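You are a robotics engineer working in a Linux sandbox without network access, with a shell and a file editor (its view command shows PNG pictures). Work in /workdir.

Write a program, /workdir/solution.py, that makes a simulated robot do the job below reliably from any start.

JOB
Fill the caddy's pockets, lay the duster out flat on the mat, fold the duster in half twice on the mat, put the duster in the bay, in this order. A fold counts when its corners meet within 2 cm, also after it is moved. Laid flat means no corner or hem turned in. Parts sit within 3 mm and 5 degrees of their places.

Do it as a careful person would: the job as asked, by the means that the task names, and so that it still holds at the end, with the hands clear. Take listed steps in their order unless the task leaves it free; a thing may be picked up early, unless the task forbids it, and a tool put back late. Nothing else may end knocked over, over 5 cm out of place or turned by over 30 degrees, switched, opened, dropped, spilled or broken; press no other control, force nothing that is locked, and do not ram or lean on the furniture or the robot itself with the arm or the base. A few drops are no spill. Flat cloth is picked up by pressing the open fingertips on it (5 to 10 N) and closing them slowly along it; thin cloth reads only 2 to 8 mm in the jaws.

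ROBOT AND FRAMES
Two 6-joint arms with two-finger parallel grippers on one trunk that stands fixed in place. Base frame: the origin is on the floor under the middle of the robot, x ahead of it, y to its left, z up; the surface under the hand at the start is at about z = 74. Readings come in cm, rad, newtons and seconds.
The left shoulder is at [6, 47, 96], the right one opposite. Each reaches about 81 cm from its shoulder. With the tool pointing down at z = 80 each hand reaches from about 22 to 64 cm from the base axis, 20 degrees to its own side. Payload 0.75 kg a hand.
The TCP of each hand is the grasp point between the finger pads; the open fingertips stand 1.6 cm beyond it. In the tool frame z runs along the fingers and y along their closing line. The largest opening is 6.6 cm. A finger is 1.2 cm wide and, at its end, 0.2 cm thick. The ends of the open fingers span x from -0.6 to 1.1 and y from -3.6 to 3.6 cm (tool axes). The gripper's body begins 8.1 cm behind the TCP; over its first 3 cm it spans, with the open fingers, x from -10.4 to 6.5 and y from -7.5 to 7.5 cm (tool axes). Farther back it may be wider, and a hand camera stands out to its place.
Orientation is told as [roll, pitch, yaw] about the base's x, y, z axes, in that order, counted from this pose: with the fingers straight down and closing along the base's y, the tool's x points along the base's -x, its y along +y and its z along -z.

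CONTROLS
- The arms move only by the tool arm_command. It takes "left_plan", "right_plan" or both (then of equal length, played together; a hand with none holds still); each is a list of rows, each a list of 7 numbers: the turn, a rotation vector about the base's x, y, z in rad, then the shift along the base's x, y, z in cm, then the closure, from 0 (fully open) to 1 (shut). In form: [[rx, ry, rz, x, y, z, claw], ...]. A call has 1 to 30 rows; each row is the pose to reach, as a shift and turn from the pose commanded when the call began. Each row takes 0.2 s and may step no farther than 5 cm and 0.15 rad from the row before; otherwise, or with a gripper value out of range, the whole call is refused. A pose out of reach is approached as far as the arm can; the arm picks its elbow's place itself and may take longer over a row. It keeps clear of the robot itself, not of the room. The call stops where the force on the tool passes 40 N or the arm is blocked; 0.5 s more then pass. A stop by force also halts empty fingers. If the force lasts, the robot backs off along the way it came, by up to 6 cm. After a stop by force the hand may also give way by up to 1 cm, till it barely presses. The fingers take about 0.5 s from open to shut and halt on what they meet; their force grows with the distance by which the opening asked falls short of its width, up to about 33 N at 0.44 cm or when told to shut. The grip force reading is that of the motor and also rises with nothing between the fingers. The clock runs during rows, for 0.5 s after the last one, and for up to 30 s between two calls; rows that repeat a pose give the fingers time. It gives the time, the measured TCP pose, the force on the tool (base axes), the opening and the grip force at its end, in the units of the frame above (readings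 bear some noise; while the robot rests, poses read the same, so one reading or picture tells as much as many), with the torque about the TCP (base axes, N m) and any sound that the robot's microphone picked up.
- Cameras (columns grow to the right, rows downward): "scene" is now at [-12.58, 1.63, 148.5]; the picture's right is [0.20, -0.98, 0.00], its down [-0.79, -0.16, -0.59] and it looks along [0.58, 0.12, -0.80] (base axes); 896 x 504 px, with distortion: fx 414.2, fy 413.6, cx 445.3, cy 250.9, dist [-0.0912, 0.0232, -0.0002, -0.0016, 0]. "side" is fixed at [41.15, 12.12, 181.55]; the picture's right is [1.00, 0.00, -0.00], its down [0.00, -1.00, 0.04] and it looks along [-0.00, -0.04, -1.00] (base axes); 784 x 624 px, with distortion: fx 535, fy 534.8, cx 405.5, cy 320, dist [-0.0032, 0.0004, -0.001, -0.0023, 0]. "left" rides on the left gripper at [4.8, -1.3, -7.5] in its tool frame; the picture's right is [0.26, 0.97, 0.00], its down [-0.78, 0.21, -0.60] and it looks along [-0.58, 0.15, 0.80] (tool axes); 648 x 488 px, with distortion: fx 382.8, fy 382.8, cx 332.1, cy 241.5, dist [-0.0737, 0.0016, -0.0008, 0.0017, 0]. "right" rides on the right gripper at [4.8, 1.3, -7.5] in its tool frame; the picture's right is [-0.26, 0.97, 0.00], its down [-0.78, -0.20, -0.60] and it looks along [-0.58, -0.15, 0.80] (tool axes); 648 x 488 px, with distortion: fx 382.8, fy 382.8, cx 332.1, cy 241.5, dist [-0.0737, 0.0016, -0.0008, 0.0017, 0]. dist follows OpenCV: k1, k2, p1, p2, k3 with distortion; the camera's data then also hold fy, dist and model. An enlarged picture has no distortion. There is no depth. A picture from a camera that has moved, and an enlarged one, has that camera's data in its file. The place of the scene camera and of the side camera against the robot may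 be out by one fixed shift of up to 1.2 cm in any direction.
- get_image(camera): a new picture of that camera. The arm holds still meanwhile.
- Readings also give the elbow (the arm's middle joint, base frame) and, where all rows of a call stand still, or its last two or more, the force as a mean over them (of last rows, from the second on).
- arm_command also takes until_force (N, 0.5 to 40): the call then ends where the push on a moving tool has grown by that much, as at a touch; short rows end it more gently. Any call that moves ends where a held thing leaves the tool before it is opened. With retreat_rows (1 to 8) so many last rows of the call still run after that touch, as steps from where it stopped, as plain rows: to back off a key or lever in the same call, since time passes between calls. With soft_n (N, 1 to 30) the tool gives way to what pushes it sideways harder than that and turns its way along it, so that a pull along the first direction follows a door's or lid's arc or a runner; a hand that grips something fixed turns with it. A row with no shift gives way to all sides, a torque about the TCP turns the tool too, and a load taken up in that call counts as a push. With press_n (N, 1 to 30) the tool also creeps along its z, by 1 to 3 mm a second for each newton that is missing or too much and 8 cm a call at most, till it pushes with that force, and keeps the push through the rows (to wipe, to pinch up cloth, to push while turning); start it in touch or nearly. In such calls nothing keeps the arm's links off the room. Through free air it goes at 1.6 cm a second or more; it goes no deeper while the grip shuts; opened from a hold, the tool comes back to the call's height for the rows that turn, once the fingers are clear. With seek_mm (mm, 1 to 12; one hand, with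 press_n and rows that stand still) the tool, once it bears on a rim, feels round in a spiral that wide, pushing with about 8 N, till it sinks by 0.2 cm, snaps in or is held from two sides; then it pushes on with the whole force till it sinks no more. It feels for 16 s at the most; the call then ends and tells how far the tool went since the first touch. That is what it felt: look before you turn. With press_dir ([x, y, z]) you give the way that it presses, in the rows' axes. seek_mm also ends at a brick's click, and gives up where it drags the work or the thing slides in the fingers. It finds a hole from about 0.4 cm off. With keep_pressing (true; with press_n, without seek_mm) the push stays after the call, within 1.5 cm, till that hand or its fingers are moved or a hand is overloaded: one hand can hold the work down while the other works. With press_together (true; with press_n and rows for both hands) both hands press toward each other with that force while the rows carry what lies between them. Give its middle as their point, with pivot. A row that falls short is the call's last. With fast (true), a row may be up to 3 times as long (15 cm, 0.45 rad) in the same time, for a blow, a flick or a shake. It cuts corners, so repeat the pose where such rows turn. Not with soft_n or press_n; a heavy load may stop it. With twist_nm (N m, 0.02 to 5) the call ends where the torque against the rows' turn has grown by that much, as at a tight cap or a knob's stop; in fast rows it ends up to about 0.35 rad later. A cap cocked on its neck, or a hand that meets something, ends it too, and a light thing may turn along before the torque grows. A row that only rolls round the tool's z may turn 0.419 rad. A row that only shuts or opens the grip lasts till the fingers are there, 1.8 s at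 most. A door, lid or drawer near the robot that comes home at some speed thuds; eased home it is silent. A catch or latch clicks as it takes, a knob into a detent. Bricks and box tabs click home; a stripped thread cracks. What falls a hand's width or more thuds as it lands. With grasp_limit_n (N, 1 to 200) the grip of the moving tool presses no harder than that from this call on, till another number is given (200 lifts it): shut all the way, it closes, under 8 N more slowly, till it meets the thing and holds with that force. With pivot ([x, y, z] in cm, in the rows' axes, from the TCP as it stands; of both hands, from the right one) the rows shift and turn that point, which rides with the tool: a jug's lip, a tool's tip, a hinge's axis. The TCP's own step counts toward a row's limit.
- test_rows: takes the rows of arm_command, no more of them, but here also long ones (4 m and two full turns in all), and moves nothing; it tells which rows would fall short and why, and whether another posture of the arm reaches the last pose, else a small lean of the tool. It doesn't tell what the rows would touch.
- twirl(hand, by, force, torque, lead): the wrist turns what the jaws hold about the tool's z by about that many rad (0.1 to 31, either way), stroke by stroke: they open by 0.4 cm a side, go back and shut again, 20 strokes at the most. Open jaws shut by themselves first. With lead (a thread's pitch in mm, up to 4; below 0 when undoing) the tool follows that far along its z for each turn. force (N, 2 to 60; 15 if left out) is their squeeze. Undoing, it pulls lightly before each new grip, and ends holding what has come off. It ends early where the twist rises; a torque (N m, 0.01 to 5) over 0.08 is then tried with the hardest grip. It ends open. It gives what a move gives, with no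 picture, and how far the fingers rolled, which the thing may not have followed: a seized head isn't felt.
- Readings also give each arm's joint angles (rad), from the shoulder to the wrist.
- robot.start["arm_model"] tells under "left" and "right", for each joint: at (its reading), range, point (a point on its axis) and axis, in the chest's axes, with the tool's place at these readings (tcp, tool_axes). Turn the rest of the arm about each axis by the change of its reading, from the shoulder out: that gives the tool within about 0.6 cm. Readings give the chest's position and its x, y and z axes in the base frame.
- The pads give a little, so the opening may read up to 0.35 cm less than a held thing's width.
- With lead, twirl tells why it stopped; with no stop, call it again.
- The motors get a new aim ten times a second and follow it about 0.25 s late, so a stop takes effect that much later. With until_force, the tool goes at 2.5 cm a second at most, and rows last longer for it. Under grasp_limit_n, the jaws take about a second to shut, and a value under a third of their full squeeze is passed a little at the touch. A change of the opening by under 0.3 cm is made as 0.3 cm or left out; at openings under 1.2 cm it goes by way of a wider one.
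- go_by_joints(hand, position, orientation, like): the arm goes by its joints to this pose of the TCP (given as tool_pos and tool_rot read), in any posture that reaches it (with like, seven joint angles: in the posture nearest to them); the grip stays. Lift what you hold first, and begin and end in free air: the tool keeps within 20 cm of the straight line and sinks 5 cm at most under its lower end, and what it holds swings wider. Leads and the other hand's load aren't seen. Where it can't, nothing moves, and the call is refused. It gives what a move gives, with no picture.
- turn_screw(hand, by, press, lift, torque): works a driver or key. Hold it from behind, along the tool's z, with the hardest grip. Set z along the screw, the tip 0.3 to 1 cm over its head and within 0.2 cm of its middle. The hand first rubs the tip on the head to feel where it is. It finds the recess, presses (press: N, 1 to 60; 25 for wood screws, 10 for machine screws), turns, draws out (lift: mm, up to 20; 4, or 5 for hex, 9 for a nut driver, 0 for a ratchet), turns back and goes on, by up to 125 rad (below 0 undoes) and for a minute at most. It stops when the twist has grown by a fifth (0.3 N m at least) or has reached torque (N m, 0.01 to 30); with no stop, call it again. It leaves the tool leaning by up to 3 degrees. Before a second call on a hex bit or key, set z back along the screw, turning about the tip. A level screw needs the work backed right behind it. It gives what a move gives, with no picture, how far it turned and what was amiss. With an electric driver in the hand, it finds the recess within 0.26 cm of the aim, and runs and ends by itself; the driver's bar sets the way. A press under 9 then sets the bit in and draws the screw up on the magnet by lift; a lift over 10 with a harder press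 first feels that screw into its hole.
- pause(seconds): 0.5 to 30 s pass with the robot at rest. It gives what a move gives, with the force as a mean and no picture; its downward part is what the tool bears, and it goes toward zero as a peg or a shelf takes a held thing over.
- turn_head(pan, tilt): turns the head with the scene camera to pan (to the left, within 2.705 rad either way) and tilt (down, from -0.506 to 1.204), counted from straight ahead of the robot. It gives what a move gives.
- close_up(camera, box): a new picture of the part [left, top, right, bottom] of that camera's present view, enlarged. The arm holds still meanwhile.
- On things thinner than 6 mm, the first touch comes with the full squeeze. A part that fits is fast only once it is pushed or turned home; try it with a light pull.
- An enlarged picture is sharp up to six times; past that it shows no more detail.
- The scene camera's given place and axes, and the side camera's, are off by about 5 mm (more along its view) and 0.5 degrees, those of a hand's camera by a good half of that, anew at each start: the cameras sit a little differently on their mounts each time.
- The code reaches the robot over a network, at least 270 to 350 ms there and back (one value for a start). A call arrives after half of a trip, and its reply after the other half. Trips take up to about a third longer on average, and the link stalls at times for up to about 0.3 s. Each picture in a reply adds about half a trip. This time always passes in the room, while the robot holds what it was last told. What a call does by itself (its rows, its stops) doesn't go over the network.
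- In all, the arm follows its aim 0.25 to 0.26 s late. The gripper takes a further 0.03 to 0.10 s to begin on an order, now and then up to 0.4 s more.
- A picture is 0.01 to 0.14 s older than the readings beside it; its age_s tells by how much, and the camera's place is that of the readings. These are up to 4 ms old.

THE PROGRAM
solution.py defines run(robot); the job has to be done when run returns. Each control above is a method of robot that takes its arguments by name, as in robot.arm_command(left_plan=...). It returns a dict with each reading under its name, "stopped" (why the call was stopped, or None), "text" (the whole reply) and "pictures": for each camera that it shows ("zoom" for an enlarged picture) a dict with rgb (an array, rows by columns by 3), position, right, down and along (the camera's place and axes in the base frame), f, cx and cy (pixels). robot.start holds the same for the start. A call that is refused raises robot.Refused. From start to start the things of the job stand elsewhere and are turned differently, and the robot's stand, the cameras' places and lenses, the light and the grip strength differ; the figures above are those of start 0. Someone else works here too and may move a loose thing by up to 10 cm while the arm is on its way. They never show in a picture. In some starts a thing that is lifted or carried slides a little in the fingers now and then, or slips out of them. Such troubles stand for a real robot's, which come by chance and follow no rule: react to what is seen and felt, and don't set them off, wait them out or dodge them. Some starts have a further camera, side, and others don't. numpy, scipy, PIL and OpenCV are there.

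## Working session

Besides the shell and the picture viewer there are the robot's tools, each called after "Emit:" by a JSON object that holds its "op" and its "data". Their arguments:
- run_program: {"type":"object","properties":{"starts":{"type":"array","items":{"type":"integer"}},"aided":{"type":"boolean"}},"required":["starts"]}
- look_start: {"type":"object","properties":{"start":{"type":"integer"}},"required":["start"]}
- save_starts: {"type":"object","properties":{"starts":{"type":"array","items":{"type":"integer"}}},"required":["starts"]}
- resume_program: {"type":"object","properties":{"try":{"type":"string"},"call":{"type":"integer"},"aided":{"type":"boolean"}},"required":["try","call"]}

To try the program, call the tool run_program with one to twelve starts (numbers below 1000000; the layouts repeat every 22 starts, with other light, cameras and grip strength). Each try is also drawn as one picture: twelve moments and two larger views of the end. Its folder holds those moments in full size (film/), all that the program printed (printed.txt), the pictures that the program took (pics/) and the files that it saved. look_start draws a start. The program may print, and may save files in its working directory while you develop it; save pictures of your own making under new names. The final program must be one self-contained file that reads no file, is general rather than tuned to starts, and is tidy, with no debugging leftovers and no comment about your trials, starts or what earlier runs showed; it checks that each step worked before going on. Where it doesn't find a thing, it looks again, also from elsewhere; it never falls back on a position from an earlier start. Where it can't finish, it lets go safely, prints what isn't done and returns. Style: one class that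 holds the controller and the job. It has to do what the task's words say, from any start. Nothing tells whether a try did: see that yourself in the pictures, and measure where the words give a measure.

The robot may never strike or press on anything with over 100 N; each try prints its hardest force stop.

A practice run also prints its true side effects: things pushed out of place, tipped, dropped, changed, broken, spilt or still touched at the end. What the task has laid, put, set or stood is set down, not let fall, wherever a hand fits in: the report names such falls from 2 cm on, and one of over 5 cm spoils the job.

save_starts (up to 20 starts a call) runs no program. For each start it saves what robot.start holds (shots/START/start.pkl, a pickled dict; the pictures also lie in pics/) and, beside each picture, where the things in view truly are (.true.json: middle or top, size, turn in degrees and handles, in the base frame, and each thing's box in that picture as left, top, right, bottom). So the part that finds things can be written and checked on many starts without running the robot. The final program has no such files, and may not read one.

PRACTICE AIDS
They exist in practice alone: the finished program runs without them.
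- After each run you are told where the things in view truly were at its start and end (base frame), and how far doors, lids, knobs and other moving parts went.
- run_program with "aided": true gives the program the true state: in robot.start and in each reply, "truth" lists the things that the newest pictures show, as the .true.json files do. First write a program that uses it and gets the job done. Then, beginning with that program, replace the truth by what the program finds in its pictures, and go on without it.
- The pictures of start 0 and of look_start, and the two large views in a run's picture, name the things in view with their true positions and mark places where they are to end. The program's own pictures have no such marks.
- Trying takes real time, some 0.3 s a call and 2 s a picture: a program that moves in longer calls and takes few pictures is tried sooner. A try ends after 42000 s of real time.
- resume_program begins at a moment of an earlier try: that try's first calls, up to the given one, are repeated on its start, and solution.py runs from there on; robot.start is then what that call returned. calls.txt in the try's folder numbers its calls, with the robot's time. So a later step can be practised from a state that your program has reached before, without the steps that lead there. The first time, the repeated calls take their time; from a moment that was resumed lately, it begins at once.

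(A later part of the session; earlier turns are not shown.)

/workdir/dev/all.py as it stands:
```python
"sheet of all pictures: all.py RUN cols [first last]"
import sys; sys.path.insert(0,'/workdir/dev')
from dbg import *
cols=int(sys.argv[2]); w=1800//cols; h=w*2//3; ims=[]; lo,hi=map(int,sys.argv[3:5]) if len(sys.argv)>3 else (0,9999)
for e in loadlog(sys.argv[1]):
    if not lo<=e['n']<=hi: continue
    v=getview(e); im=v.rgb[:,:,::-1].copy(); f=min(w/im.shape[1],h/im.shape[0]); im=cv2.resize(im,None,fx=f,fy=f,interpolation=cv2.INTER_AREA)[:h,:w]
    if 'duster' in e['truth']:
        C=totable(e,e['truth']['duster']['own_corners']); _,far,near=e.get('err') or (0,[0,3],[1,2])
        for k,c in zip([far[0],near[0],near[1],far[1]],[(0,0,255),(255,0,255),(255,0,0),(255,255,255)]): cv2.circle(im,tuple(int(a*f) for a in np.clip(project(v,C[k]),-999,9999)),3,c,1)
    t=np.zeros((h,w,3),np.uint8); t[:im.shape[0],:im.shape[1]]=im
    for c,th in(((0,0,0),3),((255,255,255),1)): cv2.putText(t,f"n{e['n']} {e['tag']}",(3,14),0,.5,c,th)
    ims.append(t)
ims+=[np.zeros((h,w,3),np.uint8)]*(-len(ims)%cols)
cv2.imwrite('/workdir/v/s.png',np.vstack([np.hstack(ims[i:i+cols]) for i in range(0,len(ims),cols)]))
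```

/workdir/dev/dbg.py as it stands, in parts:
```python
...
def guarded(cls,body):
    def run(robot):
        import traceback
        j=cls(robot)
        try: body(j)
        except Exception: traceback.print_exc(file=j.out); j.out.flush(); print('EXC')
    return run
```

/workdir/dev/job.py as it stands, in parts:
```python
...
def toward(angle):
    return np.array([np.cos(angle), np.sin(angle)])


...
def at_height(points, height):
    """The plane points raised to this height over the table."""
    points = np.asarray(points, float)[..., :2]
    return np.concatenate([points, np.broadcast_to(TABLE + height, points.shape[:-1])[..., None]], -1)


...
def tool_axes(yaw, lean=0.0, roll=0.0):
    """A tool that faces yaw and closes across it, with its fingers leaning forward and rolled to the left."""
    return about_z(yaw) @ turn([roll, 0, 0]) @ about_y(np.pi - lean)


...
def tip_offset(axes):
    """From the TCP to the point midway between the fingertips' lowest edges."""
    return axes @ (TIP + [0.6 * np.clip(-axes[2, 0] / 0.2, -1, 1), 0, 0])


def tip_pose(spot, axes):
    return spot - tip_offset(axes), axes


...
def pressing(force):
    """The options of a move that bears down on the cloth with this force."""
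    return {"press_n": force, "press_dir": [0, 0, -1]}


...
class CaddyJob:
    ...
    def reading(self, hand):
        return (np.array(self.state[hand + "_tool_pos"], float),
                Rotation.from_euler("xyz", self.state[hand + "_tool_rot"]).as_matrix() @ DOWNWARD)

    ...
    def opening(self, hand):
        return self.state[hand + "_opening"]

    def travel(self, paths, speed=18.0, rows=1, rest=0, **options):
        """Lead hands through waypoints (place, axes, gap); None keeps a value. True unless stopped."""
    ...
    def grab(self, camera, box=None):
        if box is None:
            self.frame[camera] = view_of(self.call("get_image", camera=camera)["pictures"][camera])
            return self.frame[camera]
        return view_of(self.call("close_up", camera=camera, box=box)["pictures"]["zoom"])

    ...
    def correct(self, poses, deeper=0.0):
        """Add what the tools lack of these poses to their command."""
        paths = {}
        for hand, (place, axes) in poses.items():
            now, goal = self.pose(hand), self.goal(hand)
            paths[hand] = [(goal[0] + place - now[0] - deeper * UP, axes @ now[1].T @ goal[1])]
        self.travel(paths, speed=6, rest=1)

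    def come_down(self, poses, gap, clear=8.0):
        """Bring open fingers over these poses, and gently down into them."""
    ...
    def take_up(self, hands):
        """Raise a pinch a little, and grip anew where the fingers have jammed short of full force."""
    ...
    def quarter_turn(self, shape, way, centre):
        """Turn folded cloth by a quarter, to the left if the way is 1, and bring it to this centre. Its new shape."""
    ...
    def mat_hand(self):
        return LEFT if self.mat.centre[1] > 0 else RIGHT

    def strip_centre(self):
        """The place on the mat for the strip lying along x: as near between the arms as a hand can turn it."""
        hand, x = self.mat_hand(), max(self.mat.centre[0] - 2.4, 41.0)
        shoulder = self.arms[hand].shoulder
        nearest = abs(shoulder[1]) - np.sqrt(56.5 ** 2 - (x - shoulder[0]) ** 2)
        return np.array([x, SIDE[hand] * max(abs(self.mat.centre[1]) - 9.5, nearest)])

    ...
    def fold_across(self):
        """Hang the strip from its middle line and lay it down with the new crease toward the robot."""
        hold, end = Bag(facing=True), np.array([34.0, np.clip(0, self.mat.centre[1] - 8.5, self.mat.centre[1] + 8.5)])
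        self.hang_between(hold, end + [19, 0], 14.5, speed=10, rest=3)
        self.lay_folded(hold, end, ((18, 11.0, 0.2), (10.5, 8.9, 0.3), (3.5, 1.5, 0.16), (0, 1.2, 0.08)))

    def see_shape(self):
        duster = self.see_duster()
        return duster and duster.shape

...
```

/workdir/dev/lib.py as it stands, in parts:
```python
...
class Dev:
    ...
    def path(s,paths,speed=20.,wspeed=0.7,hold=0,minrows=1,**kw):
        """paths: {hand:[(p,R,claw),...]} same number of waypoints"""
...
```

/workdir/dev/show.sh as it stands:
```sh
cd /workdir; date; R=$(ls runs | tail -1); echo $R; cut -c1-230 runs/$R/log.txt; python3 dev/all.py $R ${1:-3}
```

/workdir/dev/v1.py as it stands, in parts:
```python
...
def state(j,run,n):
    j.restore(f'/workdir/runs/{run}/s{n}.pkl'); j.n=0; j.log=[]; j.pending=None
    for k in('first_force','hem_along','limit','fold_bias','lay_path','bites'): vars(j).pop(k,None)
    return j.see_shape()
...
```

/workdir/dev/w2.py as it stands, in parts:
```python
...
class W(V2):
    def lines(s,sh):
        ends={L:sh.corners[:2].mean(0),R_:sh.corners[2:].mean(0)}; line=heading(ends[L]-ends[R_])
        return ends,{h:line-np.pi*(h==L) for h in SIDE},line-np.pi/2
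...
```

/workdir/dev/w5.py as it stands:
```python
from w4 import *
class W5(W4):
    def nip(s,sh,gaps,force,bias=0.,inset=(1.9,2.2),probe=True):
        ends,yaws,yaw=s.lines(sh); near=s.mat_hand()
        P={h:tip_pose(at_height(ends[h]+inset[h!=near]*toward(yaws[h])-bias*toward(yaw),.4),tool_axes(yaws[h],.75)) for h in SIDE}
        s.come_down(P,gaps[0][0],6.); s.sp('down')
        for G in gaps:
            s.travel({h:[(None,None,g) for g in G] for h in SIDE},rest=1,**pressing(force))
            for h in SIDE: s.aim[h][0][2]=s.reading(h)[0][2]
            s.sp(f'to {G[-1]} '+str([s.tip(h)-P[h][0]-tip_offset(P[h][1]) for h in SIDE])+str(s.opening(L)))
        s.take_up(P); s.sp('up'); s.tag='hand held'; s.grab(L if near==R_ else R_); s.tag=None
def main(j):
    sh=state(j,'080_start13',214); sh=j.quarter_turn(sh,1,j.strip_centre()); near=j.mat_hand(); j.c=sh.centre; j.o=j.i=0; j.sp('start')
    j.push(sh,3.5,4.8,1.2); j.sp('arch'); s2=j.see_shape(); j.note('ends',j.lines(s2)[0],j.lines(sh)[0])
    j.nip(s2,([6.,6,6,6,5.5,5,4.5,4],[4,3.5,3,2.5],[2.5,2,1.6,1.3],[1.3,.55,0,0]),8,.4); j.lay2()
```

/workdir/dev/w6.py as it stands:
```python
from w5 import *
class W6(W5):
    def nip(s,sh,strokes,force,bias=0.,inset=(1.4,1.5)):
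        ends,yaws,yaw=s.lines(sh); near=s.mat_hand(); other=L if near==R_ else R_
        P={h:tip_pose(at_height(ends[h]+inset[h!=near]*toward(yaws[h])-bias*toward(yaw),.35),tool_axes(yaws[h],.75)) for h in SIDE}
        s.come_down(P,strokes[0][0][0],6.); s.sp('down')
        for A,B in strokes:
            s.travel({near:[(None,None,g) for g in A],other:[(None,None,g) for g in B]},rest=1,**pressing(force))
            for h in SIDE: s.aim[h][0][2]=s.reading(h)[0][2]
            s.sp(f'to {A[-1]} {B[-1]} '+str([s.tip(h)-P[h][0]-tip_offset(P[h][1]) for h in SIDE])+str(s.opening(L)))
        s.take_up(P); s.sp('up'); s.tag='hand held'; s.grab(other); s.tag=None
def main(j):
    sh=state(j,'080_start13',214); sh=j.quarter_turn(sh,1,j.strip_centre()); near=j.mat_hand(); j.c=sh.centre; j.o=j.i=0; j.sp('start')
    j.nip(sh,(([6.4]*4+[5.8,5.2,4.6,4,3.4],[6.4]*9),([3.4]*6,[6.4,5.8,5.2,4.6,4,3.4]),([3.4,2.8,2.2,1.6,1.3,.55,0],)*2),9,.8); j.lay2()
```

View /workdir/v/s.png

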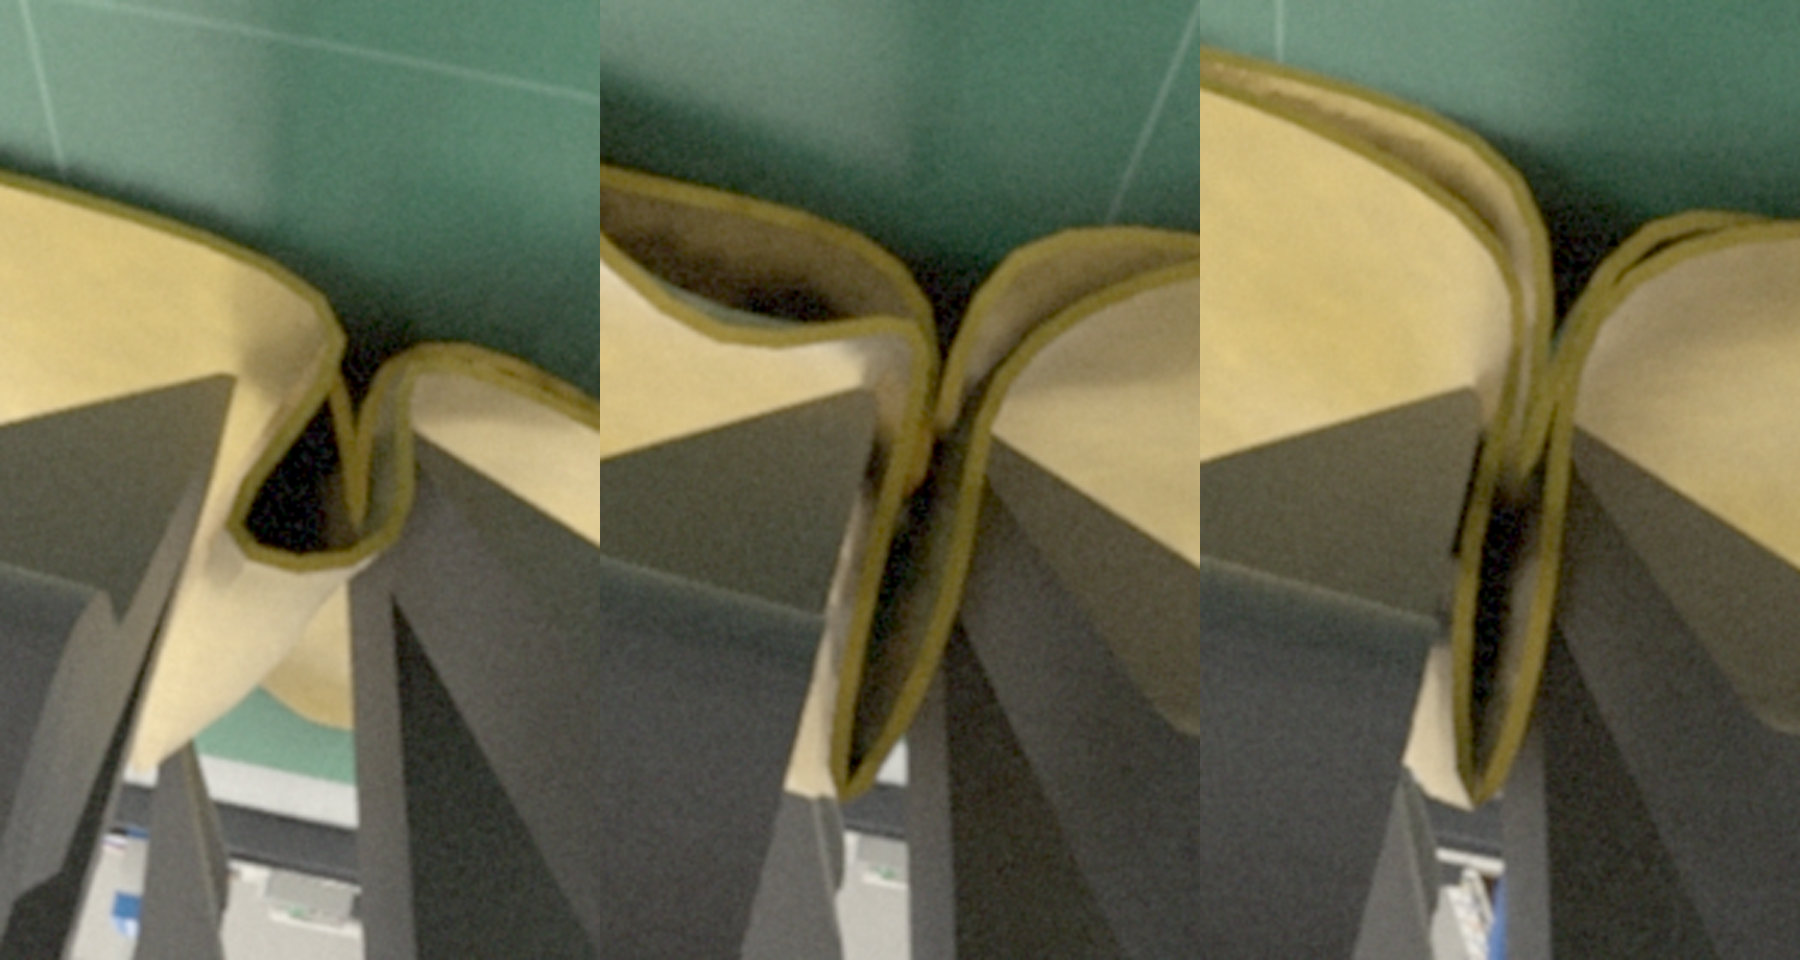

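```bash
cd /workdir; cat > dev/w8.py <<'EOF'
from w6 import *
class W8(W6):
    def nip(s,sh,force,bias=0.,inset=(1.5,2.),g0=6.0):
        ends,yaws,yaw=s.lines(sh); near=s.mat_hand(); other=L if near==R_ else R_
        P={h:tip_pose(at_height(ends[h]+inset[h!=near]*toward(yaws[h])-bias*toward(yaw),.35 if h==near else 1.3),tool_axes(yaws[h],.75)) for h in SIDE}
        s.come_down(P,g0,6.)
        s.travel({near:[(None,None,g) for g in np.r_[[g0]*3,np.linspace(g0,2.,7)]]},rest=1,**pressing(force)); s.aim[near][0][2]=s.reading(near)[0][2]; s.sp('seed')
        P[other]=(P[other][0]-.95*UP,P[other][1]); s.correct({other:P[other]})
        for A,B in(([2.]*10,np.r_[[g0]*3,np.linspace(g0,2.,7)]),([2,1.6,1.3,.55,0],)*2):
            s.travel({near:[(None,None,g) for g in A],other:[(None,None,g) for g in B]},rest=1,**pressing(force))
            for h in SIDE: s.aim[h][0][2]=s.reading(h)[0][2]
            s.sp(f'to {A[-1]} {B[-1]} '+str([s.tip(h)-P[h][0]-tip_offset(P[h][1]) for h in SIDE])+str(s.opening(L))); s.tag='hand held'; s.grab(other); s.tag=None
        s.take_up(P); s.sp('up')
def main(j):
    sh=state(j,'080_start13',214); sh=j.quarter_turn(sh,1,j.strip_centre()); near=j.mat_hand(); j.c=sh.centre; j.o=j.i=0; j.sp('start')
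    j.nip(sh,8,.5)
    if all(map(j.holds_four_plies,SIDE)): j.fold_across(); j.see_shape()
EOF
cat > solution.py <<'EOF'
import sys; sys.path.insert(0,'/workdir/dev')
from w8 import *
run=guarded(W8,main)
EOF
python3 -c "import solution"
```

```text
(no output)
```

Emit:
{"op": "resume_program", "data": {"try": "080_start13", "call": 214, "aided": true}}

```text
start 13: the program ran to its end; ended at 532 s after 40 calls; force stops 0; side effects: none; picture: runs/092_start13/film.png
truly, at the start (base frame, cm): lens cleaner bottle middle [37.5, -38.2, 78.8], turned -21.0 degrees; pocket line tester middle [43.2, -41.3, 77.4], turned -94.0 degrees; pocket torch middle [62.9, -43.1, 77.8], turned -32.0 degrees; fuse case middle [31.1, -31.7, 75.8], turned 34.0 degrees; spare lock relay middle [45.8, -33.5, 75.9], turned 110.0 degrees; spare push switch middle [60.8, -34.4, 75.8], turned -40.0 degrees; small screw pot middle [27.8, -39.3, 76.0], turned -7.0 degrees; duster middle [50.4, 15.9, 75.9], its own corners [[53.9, 23.5, 74.1], [53.9, 15.9, 74.1], [42.9, 4.3, 74.1], [55.6, 15.5, 74.6]], 24% lying open; mat top [44.6, -11.0, 74.0], turned -90.0 degrees; bay top [50.6, -57.5, 74.4], turned -90.0 degrees; service caddy middle [43.8, -57.5, 75.2], turned -90.0 degrees
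truly, at the end (base frame, cm): lens cleaner bottle middle [37.6, -50.8, 79.2], turned -21.0 degrees; pocket line tester middle [37.6, -57.6, 77.8], turned -90.0 degrees; pocket torch middle [37.6, -64.4, 78.2], turned -137.0 degrees; fuse case middle [31.0, -50.1, 76.2], turned -91.0 degrees; spare lock relay middle [31.0, -55.4, 76.3], turned 90.0 degrees; spare push switch middle [30.9, -59.9, 76.2], turned 50.0 degrees; small screw pot middle [30.9, -64.9, 76.4], turned -82.0 degrees; duster middle [39.8, -1.8, 74.5], its own corners [[43.4, 6.6, 74.1], [48.2, 4.0, 74.5], [49.1, 3.5, 74.1], [44.6, 6.1, 74.2]], 30% lying open; mat top [44.6, -11.0, 74.0], turned -90.0 degrees; bay top [50.6, -57.5, 74.4], turned -90.0 degrees; service caddy middle [43.8, -57.5, 75.2], turned -90.0 degrees
```

```bash
cd /workdir; sh dev/show.sh 4
```

```text
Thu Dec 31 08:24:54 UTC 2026
092_start13
[1|p1|t445|r2] LOOK 0.49 at [-4.1   1.82] [14.01 29.86 14.11 30.13] 0 [0.59 0.26 0.15 0.79] 0.64 0.03 true 0.49 top 1.9 [29.0, 1.3, 29.6, 0.2, 29.7, 28.9]
[4|p1|t453|r9]   at r e=[0.15 0.24 0.24] lean=0 F=1.9
[7|p2|t461|r26] LOOK 0.50 at [-1.76  7.67] [29.21 14.54 29.88 14.34] -37 [0.51 0.41 0.68 0.2 ] 1.28 0.05 true 0.52 top 1.9 [28.2, 1.2, 28.9, 0.2, 29.0, 28.2]
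[10|p2|t469|r37]   at r e=[-0.01 -0.2  -0.35] lean=0 F=1.6
[13|p3|t477|r60] LOOK 0.51 at [-2.13  7.85] [29.51 14.91 29.76 14.86] -1 [0.48 0.37 0.67 0.06] 1.44 0.03 true 0.51 top 1.9 [28.6, 1.2, 29.2, 0.2, 29.2, 28.6]
[14|p4|t477|r62] SPAN start outer -28.61 inner -29.24 F [1.3, -0.6, -1.4] z 26.32 6.48
[17|p4|t486|r73]   at l e=[ 0.32 -0.3   0.47] lean=43 F=2.0 r e=[0.1  0.12 0.12] lean=43 F=1.9
[19|p5|t491|r92] SPAN seed outer -0.20 inner -0.09 F [-0.4, -0.6, 7.6] z 0.05 2.09
[22|p6|t497|r117] SPAN to 2.0 2.0 [array([ 0.31, -0.32, -0.1 ]), array([ 0.54,  0.38, -0.32])]2.02 outer 4.29 inner 4.39 F [-1.1, -0.9, 9.7] z 0.03 1.85
[25|p8|t500|r136] SPAN to 0 0 [array([ 0.22, -0.38, -0.11]), array([ 0.67,  0.2 , -0.32])]1.18 outer 1.00 inner 0.49 F [1.7, -0.2, 6.9] z 0.03 0.41
[27|p9|t503|r152]   up l [40.89  1.9  74.88] o=0.38 g=28.1 r [41.02 -9.38 75.19] o=0.36 g=27.8
[28|p10|t503|r154] SPAN up outer 2.38 inner 0.02 F [3.5, 4.0, -3.7] z 1.19 0.36
[30|p11|t507|r176] ERR hang max 6.8 top 16.6 [-0.1 -0.7] [ 1.83 -4.19] [ 2.92 -3.18]
[30|p11|t507|r176]    H [ 9.27 10.77 14.37 12.57] width 12.1
[37|p12|t524|r236] LOOK 0.29 at [-4.03  9.02] [16.76 15.84 15.45 15.99] -0 [1.98 1.3  0.63 0.15] 1.66 0.06 true 0.3 top 2.1 [5.5, 1.1, 5.2, 1.3, 6.5, 4.2]
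[37|p12|t524|r236] ERR fold2 max 6.5 top 2.1 [ 1.2  -0.49] [ 5.72 -3.06] [ 4.82 -2.57]
[37|p12|t524|r236]   packet (True, True)
[39|p13|t528|r242] ERR hand max 6.5 top 2.1 [ 1.2  -0.49] [ 5.72 -3.06] [ 4.82 -2.57]
[40|p13|t532|r246]   hand [17.45 15.48 14.89 16.11] [2.22 0.67 0.33 0.13] 1.74 0.11
[40|p13|t532|r246]   REJECTED by truth
```

View /workdir/v/s.png

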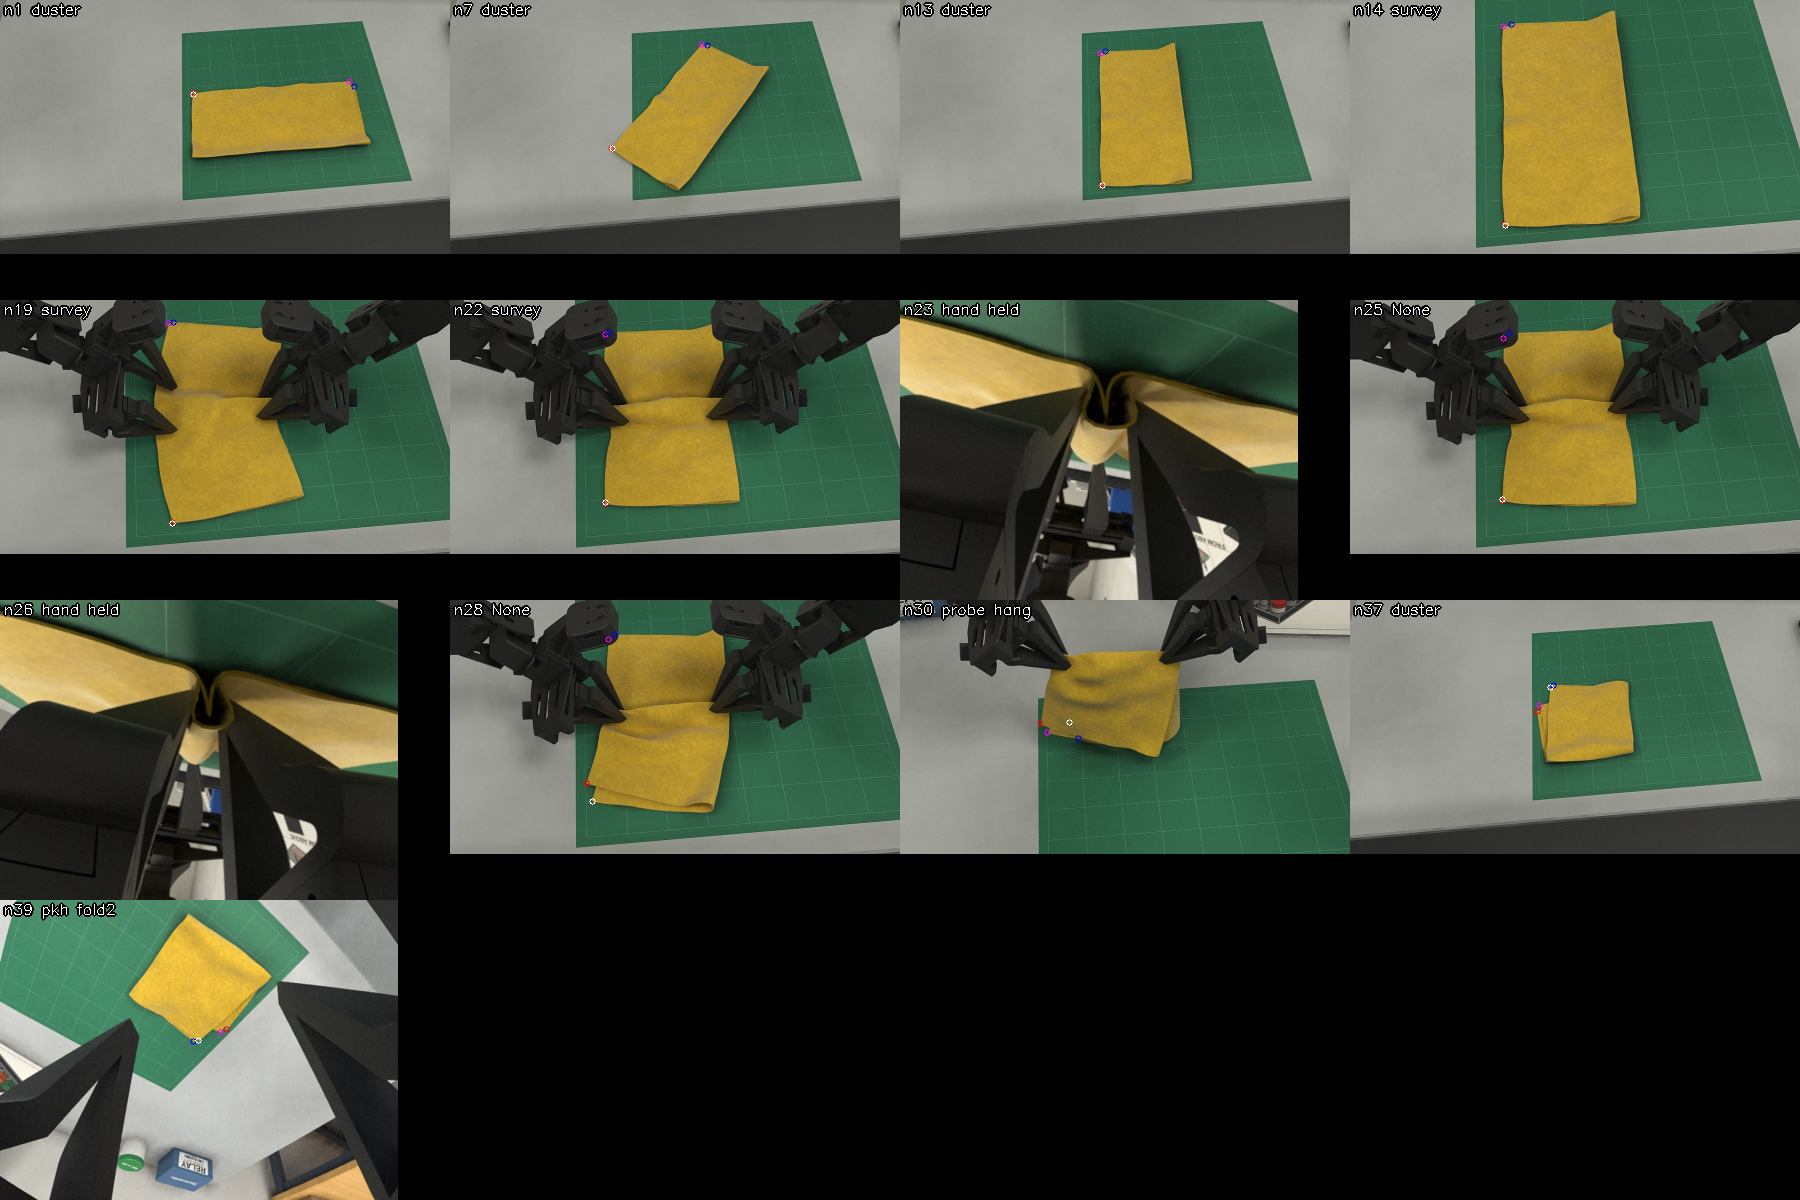

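```bash
cd /workdir; cat > dev/w9.py <<'EOF'
from w6 import *
class W9(W6):
    def nip(s,sh,force,bias=0.,inset=(1.5,1.5),g0=6.5):
        ends,yaws,yaw=s.lines(sh); near=s.mat_hand(); other=L if near==R_ else R_
        P={h:tip_pose(at_height(ends[h]+inset[h!=near]*toward(yaws[h])-bias*toward(yaw),.35),tool_axes(yaws[h],.75)) for h in SIDE}
        s.come_down(P,g0,6.)
        for A,B in(([g0]*6+[6.,5.5],[g0]*4+[6,5.5,5,4.5]),([5.5,4.9,4.3,3.7,3.1,2.5],[4.5,4,3.5,3,2.5,2.1]),([2.5,2.1,1.7,1.3,.55,0],[2.1,1.7,1.3,.55,0,0])):
            s.travel({near:[(None,None,g) for g in A],other:[(None,None,g) for g in B]},rest=1,**pressing(force))
            for h in SIDE: s.aim[h][0][2]=s.reading(h)[0][2]
            s.sp(f'to {A[-1]} {B[-1]} '+str([s.tip(h)-P[h][0]-tip_offset(P[h][1]) for h in SIDE])+str(s.opening(L))); s.tag='hand held'; s.grab(other); s.tag=None
        s.take_up(P); s.sp('up')
def main(j):
    sh=state(j,'080_start13',214); sh=j.quarter_turn(sh,1,j.strip_centre()); near=j.mat_hand(); j.c=sh.centre; j.o=j.i=0; j.sp('start')
    j.nip(sh,9,.5)
    if all(map(j.holds_four_plies,SIDE)): j.fold_across(); j.see_shape()
EOF
cat > solution.py <<'EOF'
import sys; sys.path.insert(0,'/workdir/dev')
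from w9 import *
run=guarded(W9,main)
EOF
python3 -c "import solution"
```

```text
(no output)
```

Emit:
{"op": "resume_program", "data": {"try": "080_start13", "call": 214, "aided": true}}

```text
start 13: the program ran to its end; ended at 512 s after 28 calls; force stops 0; side effects: sk cloth is still touched; picture: runs/093_start13/film.png
truly, at the start (base frame, cm): lens cleaner bottle middle [37.5, -38.2, 78.8], turned -21.0 degrees; pocket line tester middle [43.2, -41.3, 77.4], turned -94.0 degrees; pocket torch middle [62.9, -43.1, 77.8], turned -32.0 degrees; fuse case middle [31.1, -31.7, 75.8], turned 34.0 degrees; spare lock relay middle [45.8, -33.5, 75.9], turned 110.0 degrees; spare push switch middle [60.8, -34.4, 75.8], turned -40.0 degrees; small screw pot middle [27.8, -39.3, 76.0], turned -7.0 degrees; duster middle [50.4, 15.9, 75.9], its own corners [[53.9, 23.5, 74.1], [53.9, 15.9, 74.1], [42.9, 4.3, 74.1], [55.6, 15.5, 74.6]], 24% lying open; mat top [44.6, -11.0, 74.0], turned -90.0 degrees; bay top [50.6, -57.5, 74.4], turned -90.0 degrees; service caddy middle [43.8, -57.5, 75.2], turned -90.0 degrees
truly, at the end (base frame, cm): lens cleaner bottle middle [37.6, -50.8, 79.2], turned -21.0 degrees; pocket line tester middle [37.6, -57.6, 77.8], turned -90.0 degrees; pocket torch middle [37.6, -64.4, 78.2], turned -137.0 degrees; fuse case middle [31.0, -50.1, 76.2], turned -91.0 degrees; spare lock relay middle [31.0, -55.4, 76.3], turned 90.0 degrees; spare push switch middle [30.9, -59.9, 76.2], turned 50.0 degrees; small screw pot middle [30.9, -64.9, 76.4], turned -82.0 degrees; duster middle [42.9, -3.2, 74.5], its own corners [[32.9, 6.4, 74.2], [55.9, 0.8, 74.4], [57.1, -0.3, 74.1], [33.2, 6.4, 74.1]], 44%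 lying open; mat top [44.6, -11.0, 74.0], turned -90.0 degrees; bay top [50.6, -57.5, 74.4], turned -90.0 degrees; sealed screw tub middle [86.6, 11.0, 77.2], turned -93.0 degrees
```

```bash
cd /workdir; sh dev/show.sh 4
```

```text
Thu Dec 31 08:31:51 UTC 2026
093_start13
[1|p1|t445|r2] LOOK 0.49 at [-4.1   1.82] [14.01 29.86 14.11 30.13] 0 [0.59 0.26 0.15 0.79] 0.64 0.03 true 0.49 top 1.9 [29.0, 1.3, 29.6, 0.2, 29.7, 28.9]
[4|p1|t453|r16]   at r e=[0.02 0.05 0.13] lean=0 F=2.0
[7|p2|t461|r47] LOOK 0.49 at [-1.85  8.11] [29.38 14.43 29.72 14.35] -36 [0.62 0.43 0.61 0.15] 1.29 0.04 true 0.52 top 1.9 [28.5, 1.2, 29.0, 0.3, 29.1, 28.4]
[10|p2|t469|r63]   at r e=[0.1  0.01 0.08] lean=0 F=1.6
[13|p3|t477|r99] LOOK 0.51 at [-1.68  8.28] [29.38 14.91 29.57 14.62] -10 [0.53 0.43 0.68 0.09] 1.47 0.03 true 0.51 top 1.9 [28.5, 1.2, 29.1, 0.2, 29.2, 28.4]
[14|p4|t477|r101] SPAN start outer -28.52 inner -29.11 F [1.1, -0.5, -1.5] z 26.38 6.48
[17|p4|t487|r121]   at l e=[ 0.08 -0.07  0.03] lean=43 F=3.2 r e=[0.11 0.06 0.16] lean=43 F=2.2
[19|p5|t491|r150] SPAN to 5.5 4.5 [array([ 0.56, -0.62, -0.05]), array([ 0.61,  0.55, -0.33])]4.54 outer 2.21 inner 2.12 F [-2.1, -1.9, 10.3] z 0.02 5.47
[22|p7|t505|r266] SPAN to 2.5 2.1 [array([ 0.63, -0.77, -0.06]), array([ 0.65,  0.74, -0.33])]2.06 outer 2.14 inner 1.82 F [-1.4, 0.1, 10.3] z 0.02 2.54
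[25|p9|t509|r301] SPAN to 0 0 [array([ 0.55, -0.78, -0.09]), array([ 0.69,  0.96, -0.1 ])]1.2 outer 0.83 inner 0.73 F [1.3, 1.2, 10.8] z 0.25 0.96
[27|p10|t512|r319]   up l [42.65  2.68 74.49] o=1.18 g=25.6 r [40.52 -8.58 74.88] o=0.43 g=28.3
[28|p11|t512|r321] SPAN up outer -0.33 inner -0.37 F [2.6, 3.7, -2.7] z 0.88 0.43
```

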